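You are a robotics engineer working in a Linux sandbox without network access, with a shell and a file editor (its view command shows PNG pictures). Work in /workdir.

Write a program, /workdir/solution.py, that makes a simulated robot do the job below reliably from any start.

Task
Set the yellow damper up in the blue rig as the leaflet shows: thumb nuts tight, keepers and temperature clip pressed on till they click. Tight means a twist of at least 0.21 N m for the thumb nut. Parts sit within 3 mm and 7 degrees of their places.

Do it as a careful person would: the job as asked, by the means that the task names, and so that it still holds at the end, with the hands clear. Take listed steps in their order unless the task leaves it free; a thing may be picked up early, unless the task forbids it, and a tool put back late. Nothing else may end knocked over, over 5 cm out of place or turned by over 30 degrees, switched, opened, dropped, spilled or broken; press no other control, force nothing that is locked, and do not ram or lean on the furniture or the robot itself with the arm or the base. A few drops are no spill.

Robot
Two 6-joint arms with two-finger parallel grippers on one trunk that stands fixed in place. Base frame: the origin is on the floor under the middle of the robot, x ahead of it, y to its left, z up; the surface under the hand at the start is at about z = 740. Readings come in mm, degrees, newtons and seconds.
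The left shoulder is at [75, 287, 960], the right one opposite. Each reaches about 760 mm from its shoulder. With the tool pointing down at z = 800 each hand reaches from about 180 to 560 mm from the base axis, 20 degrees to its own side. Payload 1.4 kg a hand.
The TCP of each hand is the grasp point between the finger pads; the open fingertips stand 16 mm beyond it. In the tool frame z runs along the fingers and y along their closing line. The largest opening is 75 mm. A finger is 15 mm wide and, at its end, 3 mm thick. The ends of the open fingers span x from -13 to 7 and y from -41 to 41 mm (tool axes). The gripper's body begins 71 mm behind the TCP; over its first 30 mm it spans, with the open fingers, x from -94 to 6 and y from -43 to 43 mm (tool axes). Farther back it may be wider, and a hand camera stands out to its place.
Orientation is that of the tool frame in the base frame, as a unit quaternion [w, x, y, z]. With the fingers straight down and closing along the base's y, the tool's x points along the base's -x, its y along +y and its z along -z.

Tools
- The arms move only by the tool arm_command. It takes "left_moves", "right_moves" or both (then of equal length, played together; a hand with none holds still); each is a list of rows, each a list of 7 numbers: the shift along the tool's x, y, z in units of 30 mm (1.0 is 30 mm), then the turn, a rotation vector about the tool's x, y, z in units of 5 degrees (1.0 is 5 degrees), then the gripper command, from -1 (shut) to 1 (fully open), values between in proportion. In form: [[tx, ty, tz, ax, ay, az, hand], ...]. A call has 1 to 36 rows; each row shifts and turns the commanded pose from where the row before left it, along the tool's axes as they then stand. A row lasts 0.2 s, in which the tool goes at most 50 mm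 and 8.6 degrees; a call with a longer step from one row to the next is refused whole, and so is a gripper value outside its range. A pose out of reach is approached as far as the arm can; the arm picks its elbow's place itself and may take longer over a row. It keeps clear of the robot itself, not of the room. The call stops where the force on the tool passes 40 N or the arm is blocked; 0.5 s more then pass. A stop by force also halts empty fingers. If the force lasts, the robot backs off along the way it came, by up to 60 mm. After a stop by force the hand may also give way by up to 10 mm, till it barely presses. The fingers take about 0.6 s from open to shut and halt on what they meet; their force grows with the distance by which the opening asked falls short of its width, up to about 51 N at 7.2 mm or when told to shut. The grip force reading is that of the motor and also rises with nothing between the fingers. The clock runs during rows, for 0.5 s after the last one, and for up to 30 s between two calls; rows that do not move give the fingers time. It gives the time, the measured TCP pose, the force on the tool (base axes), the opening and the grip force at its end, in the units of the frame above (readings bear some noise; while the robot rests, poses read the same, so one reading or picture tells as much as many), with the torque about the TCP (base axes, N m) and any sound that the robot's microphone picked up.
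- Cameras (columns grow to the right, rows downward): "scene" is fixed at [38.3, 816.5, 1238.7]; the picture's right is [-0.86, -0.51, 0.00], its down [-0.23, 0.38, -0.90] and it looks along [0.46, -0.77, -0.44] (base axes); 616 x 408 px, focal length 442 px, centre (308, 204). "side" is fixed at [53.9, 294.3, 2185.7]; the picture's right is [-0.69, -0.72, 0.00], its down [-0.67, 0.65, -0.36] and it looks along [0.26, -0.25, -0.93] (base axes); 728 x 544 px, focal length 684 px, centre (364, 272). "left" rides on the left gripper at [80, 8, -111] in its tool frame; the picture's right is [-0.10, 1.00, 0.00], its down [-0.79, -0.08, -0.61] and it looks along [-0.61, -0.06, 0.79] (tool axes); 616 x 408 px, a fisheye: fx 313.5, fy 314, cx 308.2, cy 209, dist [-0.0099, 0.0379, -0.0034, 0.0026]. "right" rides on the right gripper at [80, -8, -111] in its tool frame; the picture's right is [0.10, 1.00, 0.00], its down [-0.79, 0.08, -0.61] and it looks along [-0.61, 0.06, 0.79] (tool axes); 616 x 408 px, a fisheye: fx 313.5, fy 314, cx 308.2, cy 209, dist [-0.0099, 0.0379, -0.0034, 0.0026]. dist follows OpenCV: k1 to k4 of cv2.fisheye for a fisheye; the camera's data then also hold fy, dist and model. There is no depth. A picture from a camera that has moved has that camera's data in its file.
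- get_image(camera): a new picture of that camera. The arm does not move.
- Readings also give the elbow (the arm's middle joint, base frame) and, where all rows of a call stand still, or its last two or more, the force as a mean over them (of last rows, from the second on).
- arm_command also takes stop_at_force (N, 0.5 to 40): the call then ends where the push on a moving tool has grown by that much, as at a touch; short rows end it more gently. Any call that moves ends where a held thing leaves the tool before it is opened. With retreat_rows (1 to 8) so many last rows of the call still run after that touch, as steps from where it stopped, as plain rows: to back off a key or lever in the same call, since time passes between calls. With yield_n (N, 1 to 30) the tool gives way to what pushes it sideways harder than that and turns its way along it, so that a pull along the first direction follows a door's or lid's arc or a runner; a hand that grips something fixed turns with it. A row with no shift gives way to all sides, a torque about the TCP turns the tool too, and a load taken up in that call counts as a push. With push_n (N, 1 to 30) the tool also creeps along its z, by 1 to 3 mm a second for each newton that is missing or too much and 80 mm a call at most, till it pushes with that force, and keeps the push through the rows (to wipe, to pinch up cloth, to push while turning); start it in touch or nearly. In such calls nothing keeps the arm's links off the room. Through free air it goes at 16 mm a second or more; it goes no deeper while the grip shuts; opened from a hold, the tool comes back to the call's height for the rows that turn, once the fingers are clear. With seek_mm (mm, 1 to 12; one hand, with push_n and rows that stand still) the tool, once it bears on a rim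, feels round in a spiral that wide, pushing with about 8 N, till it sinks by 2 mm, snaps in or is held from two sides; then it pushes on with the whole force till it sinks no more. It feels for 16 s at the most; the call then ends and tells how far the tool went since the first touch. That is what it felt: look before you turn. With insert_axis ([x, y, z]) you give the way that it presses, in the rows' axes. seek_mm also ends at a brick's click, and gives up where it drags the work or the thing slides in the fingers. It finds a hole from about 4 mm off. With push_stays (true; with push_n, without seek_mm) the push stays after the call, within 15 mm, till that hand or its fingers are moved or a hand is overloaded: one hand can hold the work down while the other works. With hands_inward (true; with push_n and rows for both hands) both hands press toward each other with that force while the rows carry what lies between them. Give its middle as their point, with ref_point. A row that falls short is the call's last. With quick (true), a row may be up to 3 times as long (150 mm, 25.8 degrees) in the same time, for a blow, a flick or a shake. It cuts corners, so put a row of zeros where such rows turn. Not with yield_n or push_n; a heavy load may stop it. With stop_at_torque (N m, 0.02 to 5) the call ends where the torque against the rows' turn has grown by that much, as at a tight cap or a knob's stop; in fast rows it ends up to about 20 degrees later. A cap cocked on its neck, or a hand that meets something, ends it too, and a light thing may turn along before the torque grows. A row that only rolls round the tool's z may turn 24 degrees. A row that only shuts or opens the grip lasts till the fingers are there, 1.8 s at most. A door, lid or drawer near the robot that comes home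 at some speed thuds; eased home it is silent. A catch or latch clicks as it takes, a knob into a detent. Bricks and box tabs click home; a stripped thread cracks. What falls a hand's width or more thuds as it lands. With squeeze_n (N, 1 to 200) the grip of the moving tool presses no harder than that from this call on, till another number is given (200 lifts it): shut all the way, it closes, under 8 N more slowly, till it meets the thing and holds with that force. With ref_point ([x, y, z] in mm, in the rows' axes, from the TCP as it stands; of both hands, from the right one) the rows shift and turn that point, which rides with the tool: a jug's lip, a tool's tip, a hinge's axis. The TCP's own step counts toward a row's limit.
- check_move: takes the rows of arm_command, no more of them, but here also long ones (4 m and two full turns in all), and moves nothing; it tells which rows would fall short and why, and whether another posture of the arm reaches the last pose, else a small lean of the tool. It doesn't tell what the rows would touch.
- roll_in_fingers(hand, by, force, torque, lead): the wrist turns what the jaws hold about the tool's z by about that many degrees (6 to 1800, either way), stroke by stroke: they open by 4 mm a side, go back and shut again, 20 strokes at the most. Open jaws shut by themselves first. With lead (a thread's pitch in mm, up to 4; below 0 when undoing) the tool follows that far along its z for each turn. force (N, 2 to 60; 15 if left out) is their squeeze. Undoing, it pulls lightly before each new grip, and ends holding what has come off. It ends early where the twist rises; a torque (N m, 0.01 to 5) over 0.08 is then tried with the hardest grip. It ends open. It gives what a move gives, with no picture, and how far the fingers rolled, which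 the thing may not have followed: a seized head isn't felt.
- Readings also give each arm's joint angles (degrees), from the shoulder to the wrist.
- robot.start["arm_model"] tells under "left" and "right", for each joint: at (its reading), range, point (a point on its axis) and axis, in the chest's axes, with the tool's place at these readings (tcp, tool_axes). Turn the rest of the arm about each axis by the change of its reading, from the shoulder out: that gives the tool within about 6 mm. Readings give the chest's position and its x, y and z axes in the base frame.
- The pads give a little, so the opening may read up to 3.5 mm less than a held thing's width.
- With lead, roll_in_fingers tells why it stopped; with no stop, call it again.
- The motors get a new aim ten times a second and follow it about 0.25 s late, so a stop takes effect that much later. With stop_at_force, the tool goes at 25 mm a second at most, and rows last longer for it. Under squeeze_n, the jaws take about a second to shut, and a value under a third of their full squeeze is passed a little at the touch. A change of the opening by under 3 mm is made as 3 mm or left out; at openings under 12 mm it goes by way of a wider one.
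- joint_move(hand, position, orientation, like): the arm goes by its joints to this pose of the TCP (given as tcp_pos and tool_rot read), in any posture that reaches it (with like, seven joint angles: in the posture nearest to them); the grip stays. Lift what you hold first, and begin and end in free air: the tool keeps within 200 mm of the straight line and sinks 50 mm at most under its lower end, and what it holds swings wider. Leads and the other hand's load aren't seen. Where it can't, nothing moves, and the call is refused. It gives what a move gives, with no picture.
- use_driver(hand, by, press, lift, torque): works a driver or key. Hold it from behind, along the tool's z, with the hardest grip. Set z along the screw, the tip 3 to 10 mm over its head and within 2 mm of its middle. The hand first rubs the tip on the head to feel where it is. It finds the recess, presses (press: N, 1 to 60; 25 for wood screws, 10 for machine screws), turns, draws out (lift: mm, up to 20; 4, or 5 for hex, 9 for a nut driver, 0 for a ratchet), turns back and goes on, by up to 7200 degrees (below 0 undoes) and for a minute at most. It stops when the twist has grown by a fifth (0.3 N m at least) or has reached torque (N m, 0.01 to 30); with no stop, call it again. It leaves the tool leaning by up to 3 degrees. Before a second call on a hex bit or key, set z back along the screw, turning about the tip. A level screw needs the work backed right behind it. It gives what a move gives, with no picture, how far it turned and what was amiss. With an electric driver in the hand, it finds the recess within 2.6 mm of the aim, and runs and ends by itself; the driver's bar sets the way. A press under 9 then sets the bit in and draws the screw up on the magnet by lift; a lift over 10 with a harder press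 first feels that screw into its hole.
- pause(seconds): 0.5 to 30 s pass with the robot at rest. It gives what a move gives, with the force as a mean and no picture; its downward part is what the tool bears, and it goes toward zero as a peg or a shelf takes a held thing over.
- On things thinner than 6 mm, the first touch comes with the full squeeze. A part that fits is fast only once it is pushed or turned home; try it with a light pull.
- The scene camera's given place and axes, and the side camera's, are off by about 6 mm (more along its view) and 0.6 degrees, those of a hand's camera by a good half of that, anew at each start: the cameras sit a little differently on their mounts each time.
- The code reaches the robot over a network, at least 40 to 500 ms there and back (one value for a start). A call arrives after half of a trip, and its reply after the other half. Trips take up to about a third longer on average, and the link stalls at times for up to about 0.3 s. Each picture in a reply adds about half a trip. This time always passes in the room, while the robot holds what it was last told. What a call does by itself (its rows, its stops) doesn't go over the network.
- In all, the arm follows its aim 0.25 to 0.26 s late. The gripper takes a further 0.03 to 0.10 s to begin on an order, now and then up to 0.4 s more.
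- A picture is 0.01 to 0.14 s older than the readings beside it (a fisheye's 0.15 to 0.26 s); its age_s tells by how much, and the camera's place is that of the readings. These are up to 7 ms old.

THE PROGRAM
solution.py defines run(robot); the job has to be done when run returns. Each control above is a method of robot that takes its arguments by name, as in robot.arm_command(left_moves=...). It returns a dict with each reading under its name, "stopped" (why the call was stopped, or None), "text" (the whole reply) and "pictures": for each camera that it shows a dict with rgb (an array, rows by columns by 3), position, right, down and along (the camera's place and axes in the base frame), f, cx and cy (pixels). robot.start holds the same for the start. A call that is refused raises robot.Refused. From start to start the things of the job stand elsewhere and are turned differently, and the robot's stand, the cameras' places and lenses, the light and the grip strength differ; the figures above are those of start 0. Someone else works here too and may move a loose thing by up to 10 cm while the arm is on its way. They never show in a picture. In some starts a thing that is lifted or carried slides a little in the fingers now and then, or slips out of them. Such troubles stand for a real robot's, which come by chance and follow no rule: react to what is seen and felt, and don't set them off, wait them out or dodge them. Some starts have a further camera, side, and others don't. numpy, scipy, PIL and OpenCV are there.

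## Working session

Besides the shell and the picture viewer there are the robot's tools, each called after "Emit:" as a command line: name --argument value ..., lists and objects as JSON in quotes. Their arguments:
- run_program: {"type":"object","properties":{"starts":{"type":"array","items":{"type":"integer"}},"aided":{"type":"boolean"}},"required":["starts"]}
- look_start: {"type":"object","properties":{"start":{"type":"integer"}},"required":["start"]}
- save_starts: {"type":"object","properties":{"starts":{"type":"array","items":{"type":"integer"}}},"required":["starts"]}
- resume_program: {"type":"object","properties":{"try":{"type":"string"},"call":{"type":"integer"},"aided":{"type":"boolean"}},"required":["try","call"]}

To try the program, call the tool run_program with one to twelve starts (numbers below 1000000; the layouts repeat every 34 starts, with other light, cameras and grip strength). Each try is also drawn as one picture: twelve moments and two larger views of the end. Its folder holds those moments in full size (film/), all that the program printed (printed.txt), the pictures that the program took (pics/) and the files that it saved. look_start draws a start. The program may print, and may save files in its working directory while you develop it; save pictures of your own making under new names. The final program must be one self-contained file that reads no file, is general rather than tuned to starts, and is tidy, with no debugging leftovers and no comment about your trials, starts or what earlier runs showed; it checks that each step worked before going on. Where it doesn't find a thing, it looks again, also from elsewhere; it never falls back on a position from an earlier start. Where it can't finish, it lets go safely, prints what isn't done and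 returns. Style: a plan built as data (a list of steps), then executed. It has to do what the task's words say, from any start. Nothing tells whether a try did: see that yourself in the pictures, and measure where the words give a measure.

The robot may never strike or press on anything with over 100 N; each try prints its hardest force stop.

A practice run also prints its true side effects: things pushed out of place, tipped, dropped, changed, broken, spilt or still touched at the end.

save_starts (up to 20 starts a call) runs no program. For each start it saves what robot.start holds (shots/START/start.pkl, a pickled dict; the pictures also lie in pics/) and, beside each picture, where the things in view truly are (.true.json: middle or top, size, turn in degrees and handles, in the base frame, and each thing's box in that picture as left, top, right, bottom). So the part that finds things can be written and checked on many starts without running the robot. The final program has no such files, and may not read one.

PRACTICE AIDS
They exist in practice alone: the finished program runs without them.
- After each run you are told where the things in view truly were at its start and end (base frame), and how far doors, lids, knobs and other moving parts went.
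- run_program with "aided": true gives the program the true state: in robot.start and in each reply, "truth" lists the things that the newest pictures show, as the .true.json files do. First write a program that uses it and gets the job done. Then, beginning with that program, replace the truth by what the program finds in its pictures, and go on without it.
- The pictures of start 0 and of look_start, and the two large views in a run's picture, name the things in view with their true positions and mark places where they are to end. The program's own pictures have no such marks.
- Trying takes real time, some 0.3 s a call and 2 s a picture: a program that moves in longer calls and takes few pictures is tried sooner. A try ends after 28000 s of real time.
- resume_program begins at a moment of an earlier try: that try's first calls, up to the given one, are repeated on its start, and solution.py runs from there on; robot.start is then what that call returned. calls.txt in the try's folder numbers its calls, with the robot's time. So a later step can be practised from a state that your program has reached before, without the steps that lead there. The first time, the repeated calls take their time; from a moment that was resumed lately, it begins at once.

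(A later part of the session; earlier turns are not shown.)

```bash
cd /workdir && cat src/l_fitter.py src/m_run.py
```

```text
# ---------------------------------------------------------------- fitting the parts

ATTEMPTS = 10
AWKWARD = 14.0  # the cost of a grasp that is better avoided
PUSHES = (18, 26, 34, 42, 50, 58)  # N
# Where a pin is felt for, in strides along the camera's line of sight, in which it judges worst, and across it.
HOPS = [(-0.4, 0), (-1.4, 0), (0.6, 0), (-0.7, -1), (-0.7, 1), (-2.4, 0), (-0.6, 0), (1.6, 0),
        (-1.8, -1), (-1.8, 1), (0.4, -1), (0.4, 1), (-3.3, 0)]
THREAD_PITCH, MOST_TURNING = 1.5, 2600
TIGHT = 0.42  # N m, twice what the task asks


@dataclass
class Grip:
    hand: Hand
    thing: Thing
    taken: np.ndarray  # the thing's pose in the tool frame when the fingers shut, or since it last slid
    width: float

    def __post_init__(self):
        self.held, self.origin = self.taken, self.thing.pose

    @property
    def pose(self):
        return self.hand.pose @ self.held

    @property
    def middle(self):
        return apply(self.held, self.thing.kind.shape.middle)

    @property
    def bearing(self):
        """The leads with which the arm takes up the thing's weight."""
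        hand = self.hand
        return -self.thing.kind.weight * leads_to_press(hand.side, hand.joints + hand.offsets, self.middle)

    @property
    def holds(self):
        return self.hand.opening == 0 and self.hand.width > max(self.width - 4, 2)

    @property
    def give(self):
        """How far the thing could slide down and still be held."""
        pinch, skin = apply(self.hand.pose, FINGER_END), apply(self.pose, skin_of(self.thing.kind.shape, 2.0))
        return (skin - pinch)[norm((skin - pinch)[:, :2]) < 12, 2].max(initial=0) + 4

    @property
    def grasps(self):
        return Grasps(self.thing.kind, [inverse(self.held)], [self.width], [0])

    def tool_for(self, pose):
        return pose @ inverse(self.held)

    def check(self):
        if not self.holds:
            raise Setback("it slipped out of the fingers")
        self.thing.pose = self.pose


def tolerances(kind, sideways, upward):
    """How closely a part has to be brought to a pose, along and about the three axes."""
    extent = np.abs(kind.shape.points).max(0)
    spin = 3 if kind.symmetry == ROUND else np.clip(57 * sideways / extent[:2].max(), 0.25, 1)
    return np.r_[sideways, sideways, upward, np.clip(70 / extent[1::-1], 0.6, 1.5), spin]


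class Fitter(Bench):
    def __init__(self, robot):
        super().__init__(robot)
        self.grip = self.doubtful = None
        self.shunned, self.dropped = [], set()

    def carry_out(self, step):
        """Does a step, starting it anew after each setback. Returns whether it is done."""
        self.shunned = []
        self.listen()
        for _ in range(ATTEMPTS):
            try:
                self.put_right(step)
                self.bring_forward(step)
                self.fit(step)
                return True
            except Setback as setback:
                print(f"{step.label}: {setback}")
                note("SETBACK", str(setback))
        return False

    def listen(self):
        for hand in self.hands:
            hand.heard = ""

    @property
    def clicked(self):
        return any(sound in hand.heard for hand in self.hands for sound in ("snap", "click"))

    def bring_forward(self, step):
        """Moves the parts beside the rig that this step would put out of the hands' reach."""
        for thing in list(self.loose):
            if thing.kind.holds and thing.kind is not step.kind and RIG.distance(thing.pose[:3, 3]) < 160:
                later = self.terrain(thing, extra=[(step.kind.shape, step.goal)])
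                cost = pick_cost(self.hands, thing, later)
                if cost > AWKWARD and cost > pick_cost(self.hands, thing, self.terrain(thing)) + 2:
                    self.move_aside(thing)

    def make_room(self, thing):
        """Moves a part aside that keeps the hands from this one."""
        def is_free(*without):
            return pick_cost(self.hands, thing, self.terrain(*without), True) < CRAMPED

        for other in () if is_free(thing) else self.loose:
            if other.kind.holds and other.distance(thing.middle) < 150 and is_free(thing, other):
                return self.move_aside(other)

    def move_aside(self, thing):
        transfer = plan_transfer(self.hands, thing, step_for(thing.kind), self.terrain(thing), self.shunned, True)
        note("aside", thing.kind.name, thing.pose[:3, 3], transfer and transfer.target[:3, 3])
        if transfer and transfer.cost < CRAMPED:
            self.set_down(self.take_hold(thing, transfer), transfer.target)

    def fit(self, step):
        thing, transfer = self.choose(step)
        while not transfer.final:
            self.set_down(self.take_hold(thing, transfer), transfer.target)
            if thing.tumbled:
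                raise Setback("it had to be tipped over")
            thing, transfer = self.choose(step)
        on_pins = step.carries(thing)
        grip = self.take_hold(thing, transfer)
        goal = shifted(grip.pose, (step.seat[2] - grip.pose[2, 3]) * Z)
        if not on_pins or step.finish == "screw" and not self.catches_thread(grip, transfer.stroke):
            goal = self.thread_on(grip, step, transfer)
        finish = {"rest": self.lower, "click": self.press_home, "screw": self.screw_down}[step.finish]
        finish(grip, step, goal, transfer)
        self.let_go(grip)
        if step.kind is BUSH and thing.pose[2, 3] > step.seat[2] + 12:
            self.shake_in(thing)
        self.confirm(thing, step, self.goal_on_bases(step, transfer.target), grip.hand)

    def choose(self, step):
        """The part for a step, the leftmost first as the steps go from left to right, and how to move it."""
        if not self.loose_ones(step.kind):
            self.search(TOP, step.kind, step.kind in self.dropped)
        things = sorted(self.loose_ones(step.kind),
                        key=lambda thing: (not step.carries(thing), thing.tumbled, -thing.pose[1, 3]))
        if not things:
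            raise Setback("it is nowhere to be seen")
        for (rescue, dearest), thing in itertools.product(((False, CRAMPED), (True, CRAMPED), (True, np.inf)), things):
            if dearest > CRAMPED:
                self.make_room(thing)
            transfer = plan_transfer(self.hands, thing, step, self.terrain(thing), self.shunned, rescue=rescue)
            if transfer and transfer.cost < dearest:
                note("==", step.label, transfer.hand.name, transfer.cost, transfer.width, transfer.final, transfer.stroke, "pitch",
                     -np.degrees(np.arcsin((thing.pose @ transfer.grasp)[2, 0])), "at", apply(transfer.grasp, FINGER_END), thing.pose[:3, 3])
                return thing, transfer
        self.doubtful = things[0]
        raise Setback("no hand could take it")

    def put_right(self, step):
        """After a setback: frees the hand, and finds the part again."""
        grip = self.grip
        if grip and grip.holds and grip.thing in self.loose:
            grip.hand.relax()
            held = Thing(grip.thing.kind, grip.pose)
            if not (step.carries(held, 5) or step.carries(held) and (self.clicked or self.is_pinned(grip))):
                self.put_aside(grip)
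        if self.grip:
            self.let_go(grip)
        if self.doubtful and self.doubtful not in self.placed:
            self.find_again(self.doubtful, step)
        self.doubtful = None

    def find_again(self, thing, step):
        """Looks for a part on its pins, then about where it was last, then all over the table."""
        kind, place = thing.kind, thing.pose[:3, 3]
        if thing in self.loose:
            self.loose.remove(thing)
        if thing.handled:
            self.dropped.add(kind)
        if kind is step.kind and norm(place[:2] - step.seat[:2]) < 25:
            thing = Thing(kind, self.goal_on_bases(step, step.goal), True)
            if self.sight_on_pins(self.inspect_on_rig(self.nearest_hand(place), thing), thing, step):
                self.loose.append(thing)
        for area in (place[:2, None] + (-150, 150), TOP):
            if kind in self.missing():
                self.search(area, kind, kind in self.dropped)
        self.dropped.intersection_update(self.missing())

    def sight_loose(self, thing, hand, over):
        """Finds a thing's exact pose, from the pose over it or else from where it shows better."""
        near, wide = covariance((0.8, 0.8, 0.6, 0, 0, thing.spin)), covariance((5, 5, 0.6, 0, 0, 4 * thing.spin))
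        for elsewhere in (False, True):
            for view in self.inspect(hand, thing.middle) if elsewhere else [hand.look()]:
                if elsewhere:
                    self.travel(hand, over)
                fit = surest_fit([view], thing, thing.pose[:3, 3], near, wide, self.bodies(thing))
                seen = nudged(thing.pose, fit.step)
                hidden = view.hidden(apply(thing.pose, thing.kind.shape.points), self.bodies(thing), 1.5).mean()
                note("pick look", view, [(thing.kind.shape, seen)], fit, hidden)
                if fit.support > 0.5 and thing.apart(seen) > 8:
                    thing.pose, self.doubtful = seen, None
                    raise Setback("it has shifted")
                if fit.support > thing.kind.plainly and thing.apart(seen) <= 8 and (elsewhere or hidden < 0.5):
                    return seen
        raise Setback("it isn't where it was")

    def take_hold(self, thing, transfer):
        hand, self.doubtful = transfer.hand, thing
        hand.opening = min(transfer.width + 2 * GAP, FULL_OPENING)
        line, clear = approach(thing, transfer)
        over = hand.within_reach(shifted(thing.pose @ transfer.grasp, (clear + 16) * line))
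        self.shunned.append((hand, over))
        self.travel(hand, over)
        seen = self.sight_loose(thing, hand, over)
        thing.pose, thing.handled, tool = seen, True, seen @ transfer.grasp
        self.grip = grip = Grip(hand, thing, inverse(transfer.grasp), transfer.width)
        for far, tolerance in ((clear, (1.2, 1.2, 4, 2, 2, 1.5)), (0, (1.2, 1.2, 1.3, 1.5, 1.5, 1.5))):
            hand.slide(shifted(tool, far * line), hold=1)
            hand.home_in(shifted(tool, far * line), FINGER_END, tolerance)
        if thing.kind is WASHER and apply(transfer.grasp, FINGER_END)[2] > 6.5:
            hand.dip(FINGER_END, apply(tool, FINGER_END)[2] - 4)  # the fingertips rest on what it lies flat on
        hand.set_grip(0, 1)
        note("shut", hand.width, transfer.width, difference(hand.pose @ frame(FINGER_END), tool @ frame(FINGER_END)))
        if abs(hand.width + 1 - transfer.width) > 3.5:
            hand.set_grip(min(transfer.width + 2 * GAP, FULL_OPENING), 2)
            raise Setback("the fingers didn't shut on it as they should")
        pinch = inverse(hand.pose) @ tool @ frame(FINGER_END)
        squared = np.r_[-pinch[1, 3] * Y, np.degrees(np.cross(pinch[:3, 1], Y))]
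        grip.held = grip.taken = nudged(inverse(hand.pose) @ seen, squared, pinch[:3, 3])
        grip.width = hand.width
        return grip

    def carry(self, grip, pose):
        """Lifts the held thing and takes it to well over a pose."""
        hand, height = grip.hand, max(grip.give + 4, 20)
        hand.slide(hand.within_reach(shifted(hand.pose, 30 * Z)), 6, lead=grip.bearing)
        grip.check()
        self.travel(hand, hand.within_reach(grip.tool_for(shifted(pose, height * Z))), grip)

    def set_down(self, grip, pose):
        self.carry(grip, pose)
        try:
            self.sight_held(grip.hand.look(), grip)
            self.dip_onto(grip, pose, 3, 1.0)
        finally:
            self.let_go(grip)
        grip.thing.pose = frame((*grip.thing.pose[:2, 3], pose[2, 3]), pose[:3, :3])
        self.doubtful = grip.thing if grip.thing.tumbled else None

    def put_aside(self, grip):
        """Sets the held thing down on the table wherever that is easiest."""
        terrain, grasps = self.terrain(grip.thing), grip.grasps
        places = [grip.origin, *resting_places(grip.thing, grip.thing.kind.rests, terrain, [grip.origin[:3, 3]])]
        costs = np.array([grasp_costs(grip.hand, grasps, place, terrain)[:, 0] for place in places])
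        place, turned = np.unravel_index(costs.argmin(), costs.shape)
        self.set_down(grip, places[place] @ grasps.poses[turned, 0] @ grip.held)

    def let_go(self, grip):
        hand = grip.hand
        hand.relax()
        grip.thing.pose, self.grip = grip.pose, None
        hand.set_grip(min(grip.width + 2 * GAP + 1, FULL_OPENING), 2)
        hand.slide(shifted(hand.pose, 30 * Z), 6)

    def sight_held(self, view, grip):
        """Finds how the thing sits in the fingers. Returns whether it is made out there."""
        grip.check()
        tool, kind = grip.hand.pose, grip.thing.kind
        pose, about = tool @ grip.taken, apply(tool, FINGER_END)
        near, wide = covariance((0.8, 0.5, 0.8, 0.5, 1.5, 0.5), tool), covariance((4, 0.5, 4, 1, 8, 1), tool)
        fit = surest_fit([view], Thing(kind, pose), about, near, wide)
        if fit.support < 0.25:
            slides = [nudged(pose, np.r_[-fall * Z, swing * tool[:3, 1]], about)
                      for fall in np.arange(0, grip.give + 8, 6) for swing in range(-45, 46, 15)]
            fits = [(fit_edges([view], [(kind.shape, slid)], about, wide), slid) for slid in slides]
            fit, pose = max([(fit, pose), *(pair for pair in fits if pair[0].support > 0.4 and pair[0].count > 30)],
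                            key=lambda pair: pair[0].support)
        grip.held = inverse(tool) @ nudged(pose, fit.step, about)
        note("held", view, [(kind.shape, grip.pose)], fit)
        change = difference(grip.held, grip.taken)
        if norm(apply(grip.held @ inverse(grip.taken), FINGER_END) - FINGER_END) > 3 or norm(change[3:]) > 5:
            grip.taken = grip.held
        return fit.support > 0.18

    def sight_base(self, view, rig, base):
        """Finds how far a placed part has shifted within its play."""
        others = [(shape, rig @ pose) for shape, pose in self.bodies(base)[1:]]
        pose = rig @ base.pose
        fit = fit_edges([view], [(base.kind.shape, pose)], pose[:3, 3], (1, 0.5, 0, 0, 0, 1), others, (4, 2, 2))
        if fit.support > 0.3:
            base.pose = inverse(rig) @ nudged(pose, fit.step)
        note("base", view, [(base.kind.shape, rig @ base.pose)], fit)

    def goal_on_bases(self, step, target):
        """The target, moved along with the parts that carry it."""
        bases = [thing for thing in self.placed if thing.kind in step.bases]
        if not bases:
            return target
        seats = np.array([step_for(base.kind).seat for base in bases])
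        shifts = (np.array([base.pose[:3, 3] for base in bases]) - seats) * (1, 1, 0)
        spin = np.degrees(np.polyfit(seats[:, 1], -shifts[:, 0], 1)[0]) if len(bases) > 1 else 0
        return nudged(target, np.r_[shifts.mean(0), 0, 0, spin])

    def sight_goal(self, grip, step, target):
        """From one picture: where the held thing has to go, as the arm's readings have it."""
        view, taken = grip.hand.look(), grip.taken
        if not self.sight_held(view, grip):
            raise Setback("it isn't to be made out in the fingers")
        if grip.taken is not taken:
            tool = shifted(grip.tool_for(target), 4 * (step.finish == "rest") * Z)  # it may drop the last bit
            grasps = Grasps(step.kind, [inverse(step.goal) @ tool], [grip.width], [0])
            if goal_costs(grip.hand, grasps, step, self.terrain(grip.thing))[0][0, 0] > CRAMPED:
                raise Setback("it has slid too far in the fingers")
        rig = self.sight_rig(view)
        for base in self.placed:
            if base.kind in step.bases:
                self.sight_base(view, rig, base)
        return rig @ self.goal_on_bases(step, target)

    def hover(self, grip, pose, sideways, upward):
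        tool = grip.tool_for(pose)
        grip.hand.slide(tool, hold=1)
        grip.hand.home_in(tool, grip.held[:3, 3], tolerances(grip.thing.kind, sideways, upward))

    def dip_onto(self, grip, pose, depth, sideways=0.45):
        """From just above, lowers the held thing through a pose. Returns how far below it it got."""
        hand, point = grip.hand, grip.held[:3, 3]
        line = hand.dip_line(point)[0]
        self.hover(grip, shifted(pose, -3.5 * line), 1.0, 2)
        hand.home_in(grip.tool_for(shifted(pose, (pose[2, 3] - max(grip.pose[2, 3], pose[2, 3] + 1.5)) * line)), point,
                     tolerances(grip.thing.kind, sideways, 1.5))
        note("over", difference(grip.pose, pose), line)
        return pose[2, 3] - hand.dip(point, pose[2, 3] - depth)

    def thread_on(self, grip, step, transfer):
        """Starts a held thing on its pins. Returns its goal, as the arm's readings have it."""
        hand, target, lift = grip.hand, transfer.target, step.entry - step.seat[2]
        self.carry(grip, shifted(target, lift * Z))
        self.hover(grip, shifted(self.sight_goal(grip, step, target), (lift + 6) * Z), 1.5, 3)
        for hop in HOPS:
            goal = self.sight_goal(grip, step, target)
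            sight = (grip.pose - hand.pose @ hand.mount)[:3, 3] * (1, 1, 0)
            goal = shifted(goal, step.stride * (hop[0] * sight + hop[1] * np.cross(Z, sight)) / norm(sight))
            self.listen()
            sunk = self.dip_onto(grip, shifted(goal, lift * Z), 8)
            note("dipped", sunk, difference(grip.pose, goal), hand.force)
            entered = sunk > 4 and norm((grip.pose - goal)[:2, 3]) < step.play + 1.2
            if self.catches_thread(grip, transfer.stroke) if step.finish == "screw" else entered or self.clicked:
                return goal
            hand.slide(shifted(hand.pose, (goal[2, 3] + lift + 7 - grip.pose[2, 3]) * Z))
        raise Setback("it wouldn't go on")

    def lower(self, grip, step, goal, transfer):
        """Slides a thing down its pins. The damper and the clip have so much play that they are set down by sight."""
        high = grip.pose[2, 3] - goal[2, 3]
        if step.kind is DAMPER and high > 6 or step.kind is CLIP and not self.clicked:
            self.hover(grip, shifted(goal, 6 * Z), 1, 2)
            self.dip_onto(grip, self.sight_goal(grip, step, transfer.target), 2)
        elif high > 4 or step.finish == "rest":
            grip.hand.slide(grip.tool_for(shifted(goal, (step.drop - 2) * Z)), 4, 2, touching=True)
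        note("down", difference(grip.pose, goal), grip.hand.force)
        if norm((grip.pose - goal)[:2, 3]) > 8:
            raise Setback("it has gone beside its pin")

    def shake_in(self, bush):
        """Moves the damper's eye to and fro under a bush that has stopped on its rim, for the bush to drop in."""
        damper, step = next(thing for thing in self.placed if thing.kind is DAMPER), step_for(DAMPER)
        transfer = plan_transfer(self.hands, damper, step, self.terrain(damper), self.shunned)
        if not transfer:
            raise Setback("no hand can take the damper")
        note("shake", transfer.hand.name, transfer.cost, apply(transfer.grasp, FINGER_END))
        grip = self.take_hold(damper, transfer)
        hand, goal = grip.hand, self.sight_goal(grip, step, step.goal)
        goal = shifted(goal, (grip.pose[2, 3] - goal[2, 3]) * Z)
        pivot = max(apply(goal, DAMPER.eyes), key=lambda eye: norm(eye - bush.pose[:3, 3]))
        poses = [nudged(goal, np.array([0, 2.5 * np.sin(phase), 0, 0, 0, 1.1 * np.sin(9 * phase)]), pivot)
                 for phase in np.linspace(0, 2 * np.pi, 2 * MOST_ROWS)]
        path = hand.joints_for(np.array([hand.pose] + [grip.tool_for(pose) for pose in poses]))
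        note("before", difference(grip.pose, goal))
        hand.follow(path[1:] + hand.joints - path[0], touching=True, lead=0.7 * grip.bearing)
        note("shaken", difference(grip.pose, goal), hand.force)
        self.let_go(grip)
        damper.pose, self.doubtful = self.goal_on_bases(step, step.goal), bush

    def press_home(self, grip, step, goal, transfer):
        """Presses a thing on, harder each time, till it clicks."""
        self.lower(grip, step, goal, transfer)
        hand, joints = grip.hand, grip.hand.joints
        for force in PUSHES:
            hand.push(joints, force, grip.held[:3, 3])
            note("push", force, hand.heard, difference(grip.pose, goal), hand.force)
            if self.clicked:
                return
            grip.check()
        raise Setback("it didn't click")

    def is_pinned(self, grip):
        """Tries by a light push sideways whether the held thing is on a pin."""
        hand, tool, before = grip.hand, grip.hand.pose, grip.pose
        hand.slide(shifted(tool, (0, 11, 1.5)), hold=2, touching=True)
        moved = grip.pose[1, 3] - before[1, 3]
        note("pushed sideways", difference(grip.pose, before))
        hand.slide(shifted(tool, (moved > 5) * 2 * Z), hold=1, touching=True)
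        return moved < 5

    def catches_thread(self, grip, stroke):
        """Gives a nut a first turn on its pin. Returns whether it has caught."""
        hand, centre = grip.hand, grip.pose[:3, 3]
        lead = 3 * leads_to_press(hand.side, hand.joints + hand.offsets, grip.held[:3, 3])
        hand.wheel(hand.pose, centre, 0, -min(stroke, 45), touching=True, lead=lead,
                   may_stop=True, stop_at_torque=TIGHT)
        return self.is_pinned(grip)

    def screw_down(self, grip, step, goal, transfer):
        """Turns a nut that has caught its thread, stroke by stroke, till two strokes running stop at the twist."""
        hand, stroke, turned, stops = grip.hand, transfer.stroke, 0, 0
        first = min(grip.pose[2, 3], step.entry - 1) - step.seat[2]
        while turned < MOST_TURNING:
            left = max(first - THREAD_PITCH * turned / 360, 0)
            nut = shifted(goal, left * Z)
            tool, centre = grip.tool_for(nut), nut[:3, 3]
            hand.relax()
            hand.set_grip(grip.width + 2 * GAP, 1)
            hand.wheel(tool, centre, wrap(yaw_of(grip.pose) - yaw_of(nut)), 0, hold=2)
            hand.set_grip(0, 1)
            grip.check()
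            stopped = hand.wheel(tool, centre, 0, -stroke, 7.5 if left > 1 else 2.5 if stops else 4, touching=True,
                                 may_stop=True, stop_at_torque=TIGHT)
            angle = abs(wrap(yaw_of(nut) - yaw_of(grip.pose)))
            turned += angle
            stops = stops + 1 if stopped and "torque" in stopped else 0
            note("stroke", angle, stopped, turned, hand.torque, grip.pose[:3, 3] - centre, hand.heard)
            if stops > 1 and angle < 30:
                return
        raise Setback("it doesn't get tight")

    def inspect_on_rig(self, hand, thing):
        """Two views of a thing on the rig: from two sides, or of the two ends of a long one."""
        return [self.set_right(view) for eye in thing.eyes
                for view in self.inspect(hand, eye + 15 * Z, 2 // len(thing.eyes))]

    def sight_on_pins(self, views, thing, step):
        """Fits a thing at each height from its seat to the top of its pins. Returns whether it is there."""
        spin = 0 if thing.kind.symmetry == ROUND else 1.5
        near, others = covariance((0.7 + spin / 2, 0.7 + spin / 2, 1.5, 0.5, 0.5, spin)), self.bodies(thing)
        tries = [Thing(thing.kind, shifted(thing.pose, z * Z)) for z in np.arange(0, step.entry - step.seat[2] + 3, 3)]
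        fits = [fit_edges(views, [one.body], one.pose[:3, 3], near, others, (6, 3, 2)) for one in tries]
        if spin:
            fits[0] = surest_fit(views, thing, thing.pose[:3, 3], near, covariance((4, 4, 1, 2, 3, 2)), others)
        best = np.argmax([fit.support + 0.03 * (fit is fits[0]) for fit in fits])
        thing.pose = nudged(tries[best].pose, fits[best].step)
        for view in views:
            note("after", view, [thing.body], fits[best], [round(fit.support, 2) for fit in fits])
        behind = fit_edges(views, others, thing.middle, (0.6, 0.6, 0.3, 0, 0, 0), (), (3, 2), thing.body)
        note("there", fits[best].support, behind.support, colour_share(views, thing, others))
        return fits[best].support > max(0.3, behind.support) and colour_share(views, thing, others) > 0.25

    def confirm(self, thing, step, goal, hand):
        """Checks by sight that a thing sits in its place."""
        seats = apply(goal, thing.kind.eyes)
        for close_by in (norm((seats - apply(hand.pose, FINGER_END))[:, :2]).max() < 50, False):
            thing.pose = goal
            views = [self.set_right(hand.look())] if close_by else self.inspect_on_rig(hand, thing)
            there, off = self.sight_on_pins(views, thing, step), thing.eyes - seats
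            if there and norm(off[:, :2]).max() < step.play and np.abs(off[:, 2]).max() < 2.8:
                thing.pose, self.doubtful = flat(*thing.pose[:2, 3], goal[2, 3], yaw_of(thing.pose)), None
                self.loose.remove(thing)
                self.placed.append(thing)
                return
        raise Setback("it doesn't sit in its place")

    def stand_down(self, step):
        """Lets go of anything still held, and takes the hands clear."""
        self.doubtful = None
        for _ in range(3):
            with contextlib.suppress(Setback):
                self.put_right(step)
                self.park()
                return


def run(robot):
    fitter, to_do = Fitter(robot), list(STEPS)
    try:
        fitter.survey()
        while to_do and fitter.carry_out(to_do[0]):
            print("done:", to_do.pop(0).label)
    except (Setback, robot.Refused) as trouble:
        print("gave up:", trouble)
    fitter.stand_down((to_do or STEPS)[0])
    for step in to_do:
        print("NOT done:", step.label)
```

```bash
cd /workdir && cat src/k_bench.py src/h_find.py
```

```text
# ---------------------------------------------------------------- the bench: what is where, and how to get there

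def note(*words):
    pass


def surest_fit(views, thing, about, near, wide, others=()):
    """Fits a thing to views within the near spread, unless a fit from farther off is clearly better.
    The spreads are covariances of the six-part step."""
    best = fit_edges(views, [thing.body], about, near, others, (6, 3, 2))
    variances, axes = np.linalg.eigh(wide[:3, :3])
    tries = [(np.zeros(3), wide, (14, 8, 4, 2, 2))]
    tries += [(way * np.sqrt(variances[axis]) * axes[:, axis], 4 * near, (6, 3, 2))
              for axis in (1, 2) for way in (-0.9, 0.9)]
    bar = best.support + 0.07 + 4 / max(best.count, 20)
    for shift, spread, reaches in tries:
        fit = fit_edges(views, [(thing.kind.shape, shifted(thing.pose, shift))], about + shift, spread, others, reaches)
        fit.step[:3] += shift
        if fit.support > bar:
            best, bar = fit, fit.support
    return best


class Bench:
    def __init__(self, robot):
        self.hands = [Hand(robot, name) for name in SIDES]
        self.loose, self.placed = [], []
        self.working = None
        self.chance = np.random.default_rng(0)

    def bodies(self, *without):
        things = [thing for thing in self.loose + self.placed if thing not in without]
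        return [(RIG, frame()), (PEDESTAL, self.hands[0].base), *(thing.body for thing in things)]

    def terrain(self, *without, extra=()):
        return Terrain([*self.bodies(*without), *extra])

    def survey(self):
        """Looks all over the table, calibrates the arms on the rig, and finds the parts."""
        views = []
        for hand in self.hands:
            hand.fix_aim()
            hand.swing(lookout(hand.side, *PARKING))
        for hand in self.hands:
            for place in LOOKOUTS:
                hand.swing(lookout(hand.side, *place), 1)
                views.append(hand.look())
            hand.swing(lookout(hand.side, *PARKING))
        calibrate(self.hands, views)
        for hand in self.hands:
            hand.wood = wood_colour([view for view in views if view.hand is hand])
        self.take_stock(views, TOP)
        if self.missing():
            self.search(TOP)
        note("surveyed", views)

    def take_stock(self, views, area):
        """Brings up to date what lies in an area that the views show."""
        for thing in list(self.loose):
            if is_inside(area, thing.pose) and thing.kind is not LEAFLET:
                seen = Thing(thing.kind, thing.pose)
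                fit = settle(closest_views(views, seen), seen, self.bodies(thing), (4, 2, 2), 1.5)
                if fit.count > 20 and fit.support < 0.8 * thing.kind.plainly:
                    self.loose.remove(thing)
        on_table = [kind for kind in self.missing() if kind is not WASHER]
        self.loose += Seeker(views, area, self.bodies()).resting(on_table)
        for stand, y in itertools.product(self.loose_ones(STAND), (-30, 30)):
            washer = Thing(WASHER, stand.pose @ flat(0, y, 19))
            if WASHER in self.missing() and all(thing.apart(washer.pose) > 10 for thing in self.loose_ones(WASHER)):
                fit = settle(closest_views(views, washer), washer, self.bodies(stand), (4, 2, 2), 1)
                note("washer", fit.support, fit.count, fit.step)
                self.loose += [washer] * (fit.support > WASHER.plainly)
        note("missing", [kind.name for kind in self.missing()])

    def loose_ones(self, kind):
        return [thing for thing in self.loose if thing.kind is kind]

    def missing(self):
        kinds = list(TO_FIND)
        for thing in self.loose + self.placed:
            kinds.remove(thing.kind)
        return kinds

    def search(self, area, kind=None, dropped=False):
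        """Looks over an area from new places and takes stock of it, or seeks a kind of part that was dropped there."""
        area, views = np.clip(area, TOP[:, :1], TOP[:, 1:]), []
        counts = np.maximum(np.ptp(area, axis=1) // 170, 2).astype(int)
        xs, ys = (np.linspace(*span, 2 * count + 1)[1::2] for span, count in zip(area, counts))
        for column, y in enumerate(ys):
            for x in xs[::(-1) ** column]:
                point = np.array([x, y, 10]) + (20, 20, 0) * self.chance.uniform(-1, 1, 3)
                views += self.inspect(self.nearest_hand(point), point, distance=230)
        if views and not dropped:
            self.take_stock(views, area)
        if views and kind in self.missing():
            self.loose += self.find_fallen(views, kind, area)

    def find_fallen(self, views, kind, area):
        """Looks closely at what may be a fallen part. Returns it in a list, if it is one."""
        spots = [(0, -30, 19), (0, 30, 19), *cells([(-24, 25), (-54, 55)], 8.0, 12).reshape(-1, 3)]
        perches = [stand.pose @ flat(*spot) for stand in self.loose_ones(STAND) for spot in spots if kind is WASHER]
        tried = []
        for guess in Seeker(views, area, self.bodies()).fallen(kind, perches, 0.18):
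            if len(tried) < 4 and all(norm(guess.middle - place) > 25 for place in tried):
                tried.append(guess.middle)
                views = self.inspect(self.nearest_hand(guess.middle), guess.middle, 3, 140 + kind.shape.reach)
                note("closer", guess.middle, tilt_of(guess.pose), len(views))
                thing = views and self.make_out([self.set_right(view) for view in views], guess, perches)
                if thing:
                    return [thing]
        return []

    def make_out(self, views, guess, perches):
        """The fallen part that close views show at or near a guess, if there is one."""
        others, terrain = self.bodies(), self.terrain()
        area = guess.middle[:2, None] + np.array([-2, 2]) * guess.kind.shape.reach
        things = [*Seeker(views, area, others).fallen(guess.kind, perches, 0.05)[:5], guess]
        merits = [settle_leaning(views, thing, others, terrain) * (colour_share(views, thing, others) > 0.4)
                  * (0.9 if thing.tumbled else 1) for thing in things]
        note("made out", [(thing.middle, round(tilt_of(thing.pose)), round(float(merit), 2)) for thing, merit in zip(things, merits)])
        return Thing(guess.kind, things[np.argmax(merits)].pose, True) if max(merits) > 0.34 else None

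    def nearest_hand(self, point):
        return min(self.hands,
                   key=lambda hand: norm(apply(hand.base, shoulder(hand.side)) - point) - 40 * (hand is self.working))

    def travel(self, hand, pose, grip=None):
        """Goes over everything to a pose, with what the hand holds."""
        if self.working is not hand:
            self.park()
        self.working = hand
        points = [finger_points(hand.opening, 0), HOUSING]
        if grip:
            skin = apply(grip.held, skin_of(grip.thing.kind.shape, 8.0))
            points += [skin, skin - max(grip.give - 12, 0) * hand.pose[2, :3]]
        hand.fix_aim(anew=True)
        path = route(hand, pose, np.vstack(points), self.terrain(grip and grip.thing))
        hand.follow(path, 1, lead=hand.leads_to_bear(path, grip.thing.kind.weight, grip.middle) if grip else 0)
        if np.abs(hand.joints - path[-1]).max() > 8:
            hand.lose_aim()
            raise Setback("the arm didn't get where it was sent")

    def park(self):
        """Takes the working hand out of the way."""
        if self.working:
            self.travel(self.working, self.working.pose_at(lookout(self.working.side, *PARKING)))
            self.working = None

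    def inspect(self, hand, point, count=1, distance=170.0):
        """Views of a point from above, from different sides."""
        views, terrain = [], self.terrain()
        tools = np.vstack([viewpoints(hand, point, terrain, distance * farther) for farther in (1, 1.2, 1.45)])
        sights = (tools @ hand.mount)[:, :3, 3] - point
        costs = 25 * norm(sights) / distance + norm(hand.joints_for(tools) - hand.joints) / 60
        sights /= norm(sights)[:, None]
        costs += self.chance.random(len(tools)) - 12 * sights[:, 2]
        for _ in range(count if len(tools) else 0):
            best = costs.argmin()
            self.travel(hand, tools[best])
            views.append(hand.look())
            costs += 60 * np.maximum(sights @ sights[best] - 0.85, 0)
        return views

    def sight_rig(self, view):
        """How the rig is seen to be shifted from where the arm's readings have it."""
        eye = view.pose[:3, 3]
        fit = fit_edges([view], [(RIG, frame())], eye, (0.8, 0.8, 0.8, 0.25, 0.25, 0.25), self.bodies()[1:], (5, 3, 2))
        note("rig", view, [(RIG, nudged(frame(), fit.step, eye))], fit)
        return nudged(frame(), fit.step, eye)

    def set_right(self, view):
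        """Corrects a view's pose by the rig that it shows."""
        view.pose = inverse(self.sight_rig(view)) @ view.pose
        return view


# ---------------------------------------------------------------- finding things on the table

# Redness and yellowness of each colour, and their spreads, with the wood scaled to WOOD.
WOOD = np.array([200, 170, 135], np.float32)
COLOURS = {"wood": (0.18, 0.29, 0.07, 0.075), "grey": (-0.01, -0.07, 0.08, 0.10), "black": (-0.01, -0.07, 0.08, 0.10),
           "teal": (-0.40, -0.32, 0.13, 0.13), "red": (0.78, 0.52, 0.2, 0.2),
           "yellow": (0.18, 0.62, 0.10, 0.16), "purple": (0.17, -0.55, 0.12, 0.15),
           "green": (-0.55, 0.18, 0.22, 0.2), "blue": (-0.45, -0.95, 0.2, 0.22)}
TOP = np.array([[-285.0, 260.0], [-580.0, 580.0]])  # the part of the table where things can be
BEHIND_LEAFLET = Shape().box((0, 300), (-212, 212), (0, 30))
CELL = 2.0


def cells(area, z, cell=CELL):
    return np.stack(np.meshgrid(np.arange(*area[0], cell), np.arange(*area[1], cell), z, indexing="ij"), -1)[:, :, 0]


def is_inside(area, pose):
    return np.all((area[:, 0] < pose[:2, 3]) & (pose[:2, 3] < area[:, 1]))


def wood_colour(views):
    points = cells(TOP - ((0, 120), (0, 0)), 0.0, 20).reshape(-1, 3)
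    points = points[RIG.distance(points) > 20]
    near = [points[view.sees(points) & (norm(points - view.pose[:3, 3]) < 450)] for view in views]
    return np.median(np.vstack([sample(view.rgb, view.project(own)[None])[0]
                                for view, own in zip(views, near) if len(own)]), 0).astype(np.float32)


def sort_colours(view):
    """For each pixel the index of its colour."""
    if view.labels is None:
        red, green, blue = cv2.split(cv2.GaussianBlur(view.rgb, (0, 0), 0.7) * (WOOD / view.hand.wood))
        light = (red + green + blue) / 3 + 4
        redness, yellowness = (red - green) / light, ((red + green) / 2 - blue) / light
        misfits = [((redness - r) / dr) ** 2 + ((yellowness - y) / dy) ** 2 + np.float32(2 * np.log(dr * dy))
                   for r, y, dr, dy in COLOURS.values()]
        view.labels = np.argmin(misfits, 0).astype(np.uint8)
        grey, black = (list(COLOURS).index(colour) for colour in GREYS)
        view.labels[(view.labels == grey) & (light < 0.75 * WOOD.mean())] = black
    return view.labels


def colour_share(views, thing, others):
    """How much of a thing has its own colours in the views."""
    labels = []
    for view in views:
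        points = view.unhidden(apply(thing.pose, skin_of(thing.kind.shape, 2.0)), others)
        if len(points):
            labels.extend(sample(sort_colours(view), view.project(points)[None], cv2.INTER_NEAREST)[0])
    return np.isin(labels, [list(COLOURS).index(colour) for colour in thing.kind.colours]).sum() / max(len(labels), 1)


class ColourMap:
    """The share of each colour that the views show at the cells of one level over the table or the rig's plate."""

    def __init__(self, views, area, floor, level):
        self.points, self.floor, self.level, self.ruled_out = cells(area, floor + level), floor, level, 0
        votes = np.zeros((len(COLOURS),) + self.points.shape[:2], np.float32)
        rows, columns = np.indices(votes.shape[1:])
        for view in views:
            pixels, toward = view.project(self.points), view.pose[:3, 3] - self.points
            weight = (300 ** 2 * toward[..., 2] / norm(toward) ** 3) ** 2 * sample(view.free, pixels, cv2.INTER_NEAREST)
            weight *= np.where(sample(view.rgb, pixels).max(-1) > 245, 0.1, 1)  # glare has no colour
            votes[sample(sort_colours(view), pixels, cv2.INTER_NEAREST), rows, columns] += weight
        self.shares = dict(zip(COLOURS, votes / (votes.sum(0) + 1e-3)))
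        self.open = np.float32((RIG.distance(cells(area, floor - 1.0)) < 0) | (floor == 0))

    def rule_out(self, bodies):
        """Rules out the cells on and about the bodies that are known."""
        for shape, pose in bodies[self.ruled_out:]:
            shape, margin = BEHIND_LEAFLET if shape is LEAFLET.shape else shape, 0 if shape is RIG else 3
            near = norm(self.points[..., :2] - pose[:2, 3]) < shape.reach + margin
            local = apply(inverse(pose), self.points[near] * (1, 1, 0))
            gaps = [shape.distance(local + (self.floor + z) * pose[2, :3]) for z in (2, 10, 18)]
            self.open[near] *= np.min(gaps, 0) > margin
        self.ruled_out = len(bodies)

    def matches(self, kind, rest, count):
        """The likeliest poses of a kind, as (score, pose), the best first."""
        share = sum(self.shares[colour] for colour in kind.colours) * self.open
        corners = apply(rest, kind.shape.points)
        centred = shifted(rest, np.r_[-(corners.min(0) + corners.max(0))[:2] / 2, self.floor])
        half = CELL * np.ceil(norm(np.ptp(corners[:, :2], axis=0)) / 2 / CELL + 5)
        levels = np.arange(0, corners[:, 2].max(), 3) if Thing(kind, rest).tumbled else [self.level]
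        slices = [cells([(-half, half + 1)] * 2, self.floor + z) for z in levels]
        gaps = np.min([kind.shape.distance(apply(inverse(centred), points)) for points in slices], 0)
        core, halo = gaps < 0, (gaps > 2) & (gaps < 9)
        template = (core / core.sum() - halo / halo.sum()).astype(np.float32)
        period = kind.period(rest)
        yaws = np.linspace(0, period, int(period / min(15, 500 / half)), endpoint=False)
        scores = np.array([cv2.filter2D(share, -1, cv2.warpAffine(
            template, cv2.getRotationMatrix2D((half / CELL,) * 2, yaw, 1), template.shape),
            borderType=cv2.BORDER_REPLICATE) for yaw in yaws])
        found = []
        while len(found) < count and scores.max() > 0.25:
            index, row, column = np.unravel_index(scores.argmax(), scores.shape)
            found.append((scores.max(), flat(*self.points[row, column, :2], 0, yaws[index]) @ centred))
            alike = np.abs(wrap(yaws - yaws[index], period)) < 45
            scores[alike, max(row - 8, 0):row + 9, max(column - 8, 0):column + 9] = 0
        return found


def closest_views(views, thing, count=4):
    points = apply(thing.pose, thing.kind.shape.points[::4])
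    merits = [view.sees(points).mean() / np.mean(norm(points - view.pose[:3, 3])) for view in views]
    return [views[index] for index in np.argsort(merits)[::-1][:count] if merits[index] > 0]


def settle(views, thing, others=(), reaches=(8, 4, 2, 2), spread=6.0):
    """Fits a thing that lies on a level top to the views; returns the fit."""
    spreads = spread * np.array([1, 1, 0, 0, 0, thing.spin])
    fit = fit_edges(views, [thing.body], thing.pose[:3, 3], spreads, others, reaches)
    thing.pose = nudged(thing.pose, fit.step)
    return fit


def settle_any_way_round(views, thing, others):
    """Fits a thing in each of the poses in which its outline is about the same; returns the best support."""
    points = thing.kind.shape.points
    middle, best = frame((points.min(0) + points.max(0)) / 2), (0.0, thing.pose)
    for move in (frame(), *thing.kind.lookalikes * (not thing.tumbled)):
        turned = Thing(thing.kind, thing.pose @ middle @ move @ inverse(middle))
        settle(views, turned, others, (12, 6))
        best = max(best, (settle(views, turned, others, spread=3).support, turned.pose), key=lambda pair: pair[0])
    support, thing.pose = best
    return support


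def leanings(thing, terrain):
    """A thing tilted in many ways, and each time set down on what is under it."""
    for tilt, way in itertools.product((15, 30, 45), range(0, 360, 45)):
        pose = nudged(thing.pose, np.r_[np.zeros(3), tilt * turn(Z, way) @ X], thing.middle)
        yield Thing(thing.kind, shifted(pose, -terrain.headroom(apply(pose, skin_of(thing.kind.shape, 2.0)), 0) * Z))


def settle_freely(views, thing, others, reaches):
    """Fits a thing to the views, however it is turned; returns the support."""
    extent = np.ptp(thing.kind.shape.points, axis=0) / 2
    spread = np.r_[3, 3, 3, 200 / np.maximum(np.roll(extent, 1), np.roll(extent, 2))]
    fit = fit_edges(views, [thing.body], thing.middle, covariance(spread, thing.pose), others, reaches)
    thing.pose = nudged(thing.pose, fit.step, thing.middle)
    return fit.support


def can_lie_so(thing, terrain):
    """Whether a thing neither sinks in nor floats, and is no farther over than it can fall."""
    skin = apply(thing.pose, skin_of(thing.kind.shape, 2.0))
    sinks = np.mean(skin[:, 2] < terrain.heights[terrain.index(skin)] - 2) > 0.05
    most_tilt = max([80, *map(tilt_of, thing.kind.tumbles)]) + 15
    return not sinks and terrain.headroom(skin, 2) < 2 and tilt_of(thing.pose) < most_tilt


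def settle_leaning(views, thing, others, terrain):
    """Fits a thing that may lean on something, and keeps that pose if it is clearly better. Returns the support."""
    best = settle(views, thing, others, (4, 2, 2), 2).support
    bar, tries = best + 0.08, [Thing(thing.kind, thing.pose), *leanings(thing, terrain)]
    supports = [settle_freely(views, one, others, (12, 6)) for one in tries]
    for one in [tries[0], *(tries[index] for index in np.argsort(supports)[-4:])]:
        support = settle_freely(views, one, others, (6, 4, 2, 2))
        if support > bar and can_lie_so(one, terrain):
            thing.pose, best, bar = one.pose, support, support
    return best


class Seeker:
    """Seeks things in an area that views show, beside the bodies that are known."""

    def __init__(self, views, area, known):
        self.views, self.area, self.known, self.maps = views, area, list(known), {}

    def colour_map(self, floor, level):
        if (floor, level) not in self.maps:
            self.maps[floor, level] = ColourMap(self.views, self.area, floor, level)
        self.maps[floor, level].rule_out(self.known)
        return self.maps[floor, level]

    def candidates(self, kind, matches, least_support):
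        """The things that fit the views near these (score, pose), the likeliest first."""
        ranked = []
        for score, pose in matches:
            thing = Thing(kind, pose)
            support = settle_any_way_round(closest_views(self.views, thing), thing, self.known)
            if support > least_support and score > 0.35:
                ranked.append((support * np.sqrt(score), thing))
                note("candidate", kind.name, thing.middle, tilt_of(thing.pose), yaw_of(thing.pose), float(score), support)
        return [thing for _, thing in sorted(ranked, key=lambda pair: -pair[0])]

    def resting(self, wanted):
        """Finds things of the wanted kinds (one entry for each thing) that rest on the table, the plainest first."""
        found, missing = [], list(wanted)
        for least_support in (0.45, 0.38, 0.3):
            for kind in list(dict.fromkeys(missing)):
                colour_map, count = self.colour_map(0.0, kind.level), missing.count(kind) + 4
                matches = [match for rest in kind.rests for match in colour_map.matches(kind, rest, count)]
                for thing in self.candidates(kind, matches, least_support):
                    if kind in missing and not any(thing.overlaps(other) for other in found):
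                        found.append(thing), missing.remove(kind), self.known.append(thing.body)
        return found

    def fallen(self, kind, perches, least_support):
        """What may be a part that lies any way up on the table or the rig's plate, or at one of the perches."""
        matches = [(0.6, pose) for pose in perches if is_inside(self.area, pose)]
        for floor, rest in itertools.product((0.0, PLATE_TOP), kind.rests + kind.tumbles):
            level = 6 * round(apply(rest, kind.shape.middle)[2] / 6) if Thing(kind, rest).tumbled else kind.level
            matches += self.colour_map(floor, level).matches(kind, rest, 4)
        return self.candidates(kind, matches, least_support)
```

```bash
cd /workdir && python mk.py release && wc -l solution.py && cat mk.py lg.sh cl.sh ed.py && cat runs/048_start117/printed.txt | tail -40
```

```text
2280 solution.py
"""python mk.py release | log | drops  -> solution.py"""
import ast,sys,os,re
os.system('./build.sh');s=open('sol.py').read()
def release(s):
    lines=s.split('\n');kill=set()
    for n in ast.walk(ast.parse(s)):
        if isinstance(n,ast.FunctionDef) and n.name=='note': kill|=set(range(n.lineno-1,n.end_lineno+2))
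        if isinstance(n,ast.Expr) and isinstance(n.value,ast.Call) and getattr(n.value.func,'id','')=='note': kill|=set(range(n.lineno-1,n.end_lineno))
        if isinstance(n,ast.For) and all(isinstance(c,ast.Expr) and getattr(getattr(c.value,'func',0),'id','')=='note' for c in n.body): kill.add(n.lineno-1)
    s='\n'.join(l for i,l in enumerate(lines) if i not in kill).rstrip()+'\n';ast.parse(s);assert 'note(' not in s;return s
if sys.argv[1]=='release': out=release(s)
else:
    d=open('dev.py').read().split('\n',3)[3].replace('vars(sol)','dict(globals())').replace('sol.note=note\n','')
    drops=open('drops.py').read() if sys.argv[1]=='drops' else 'DROPS={}\n'
    out=s+'\n\n'+d+drops+'''
def run(robot):
    G.drops=DROPS.get(int((re.findall(r'start(\\d+)',os.getcwd()) or [0])[-1]),{})
    b=fresh(robot);survey(b);go(b)
'''
open(sys.argv[2] if len(sys.argv)>2 else 'solution.py','w').write(out)
#!/bin/bash
# lg.sh run first last : log lines between call numbers
awk -v a=$2 -v b=$3 '{n=substr($1,2)+0} n>=a && n<=b' runs/$1/log.txt | grep -v "^\[[0-9 ]*\] rig\|base step" | uniq | sed 's/  */ /g; s/\[ /[/g; s/ \]/]/g' | cut -c1-${4:-200}
#!/bin/bash
awk -v a=$2 -v b=$3 '$1>=a && $1<=b' runs/$1/calls.log | sed 's/arm_command/ac/; s/the commanded pose is now the measured one//; s/stops so far: [0-9]*//; s/_moves//' | cut -c1-${4:-170}
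def sub(f,a,b):
    f='/workdir/src/'+f if '/' not in f else f
    s=open(f).read();assert s.count(a)>=1,(f,a);open(f,'w').write(s.replace(a,b))
def between(f,a,b,new):
    f='/workdir/src/'+f
    s=open(f).read();i=s.index(a);j=s.index(b,i) if b else len(s);open(f,'w').write(s[:i]+new+s[j:])
bush in the eye on the crosshead pin: forced drop
bush in the eye on the crosshead pin: it had to be tipped over
thumb nut tight on the load cell pin: forced drop
thumb nut tight on the crosshead pin: stopped in row 5 (right hand): the arm was blocked; the commanded pose is now the measured one
thumb nut tight on the crosshead pin: it slipped out of the fingers
thumb nut tight on the crosshead pin: the arm didn't get where it was sent
thumb nut tight on the crosshead pin: it is nowhere to be seen
thumb nut tight on the crosshead pin: it is nowhere to be seen
thumb nut tight on the crosshead pin: it is nowhere to be seen
thumb nut tight on the crosshead pin: it is nowhere to be seen
thumb nut tight on the crosshead pin: it is nowhere to be seen
thumb nut tight on the crosshead pin: it is nowhere to be seen
thumb nut tight on the crosshead pin: it is nowhere to be seen
FAILED 10
keeper on the left stud: forced drop
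keeper on the right stud: it had to be tipped over
```

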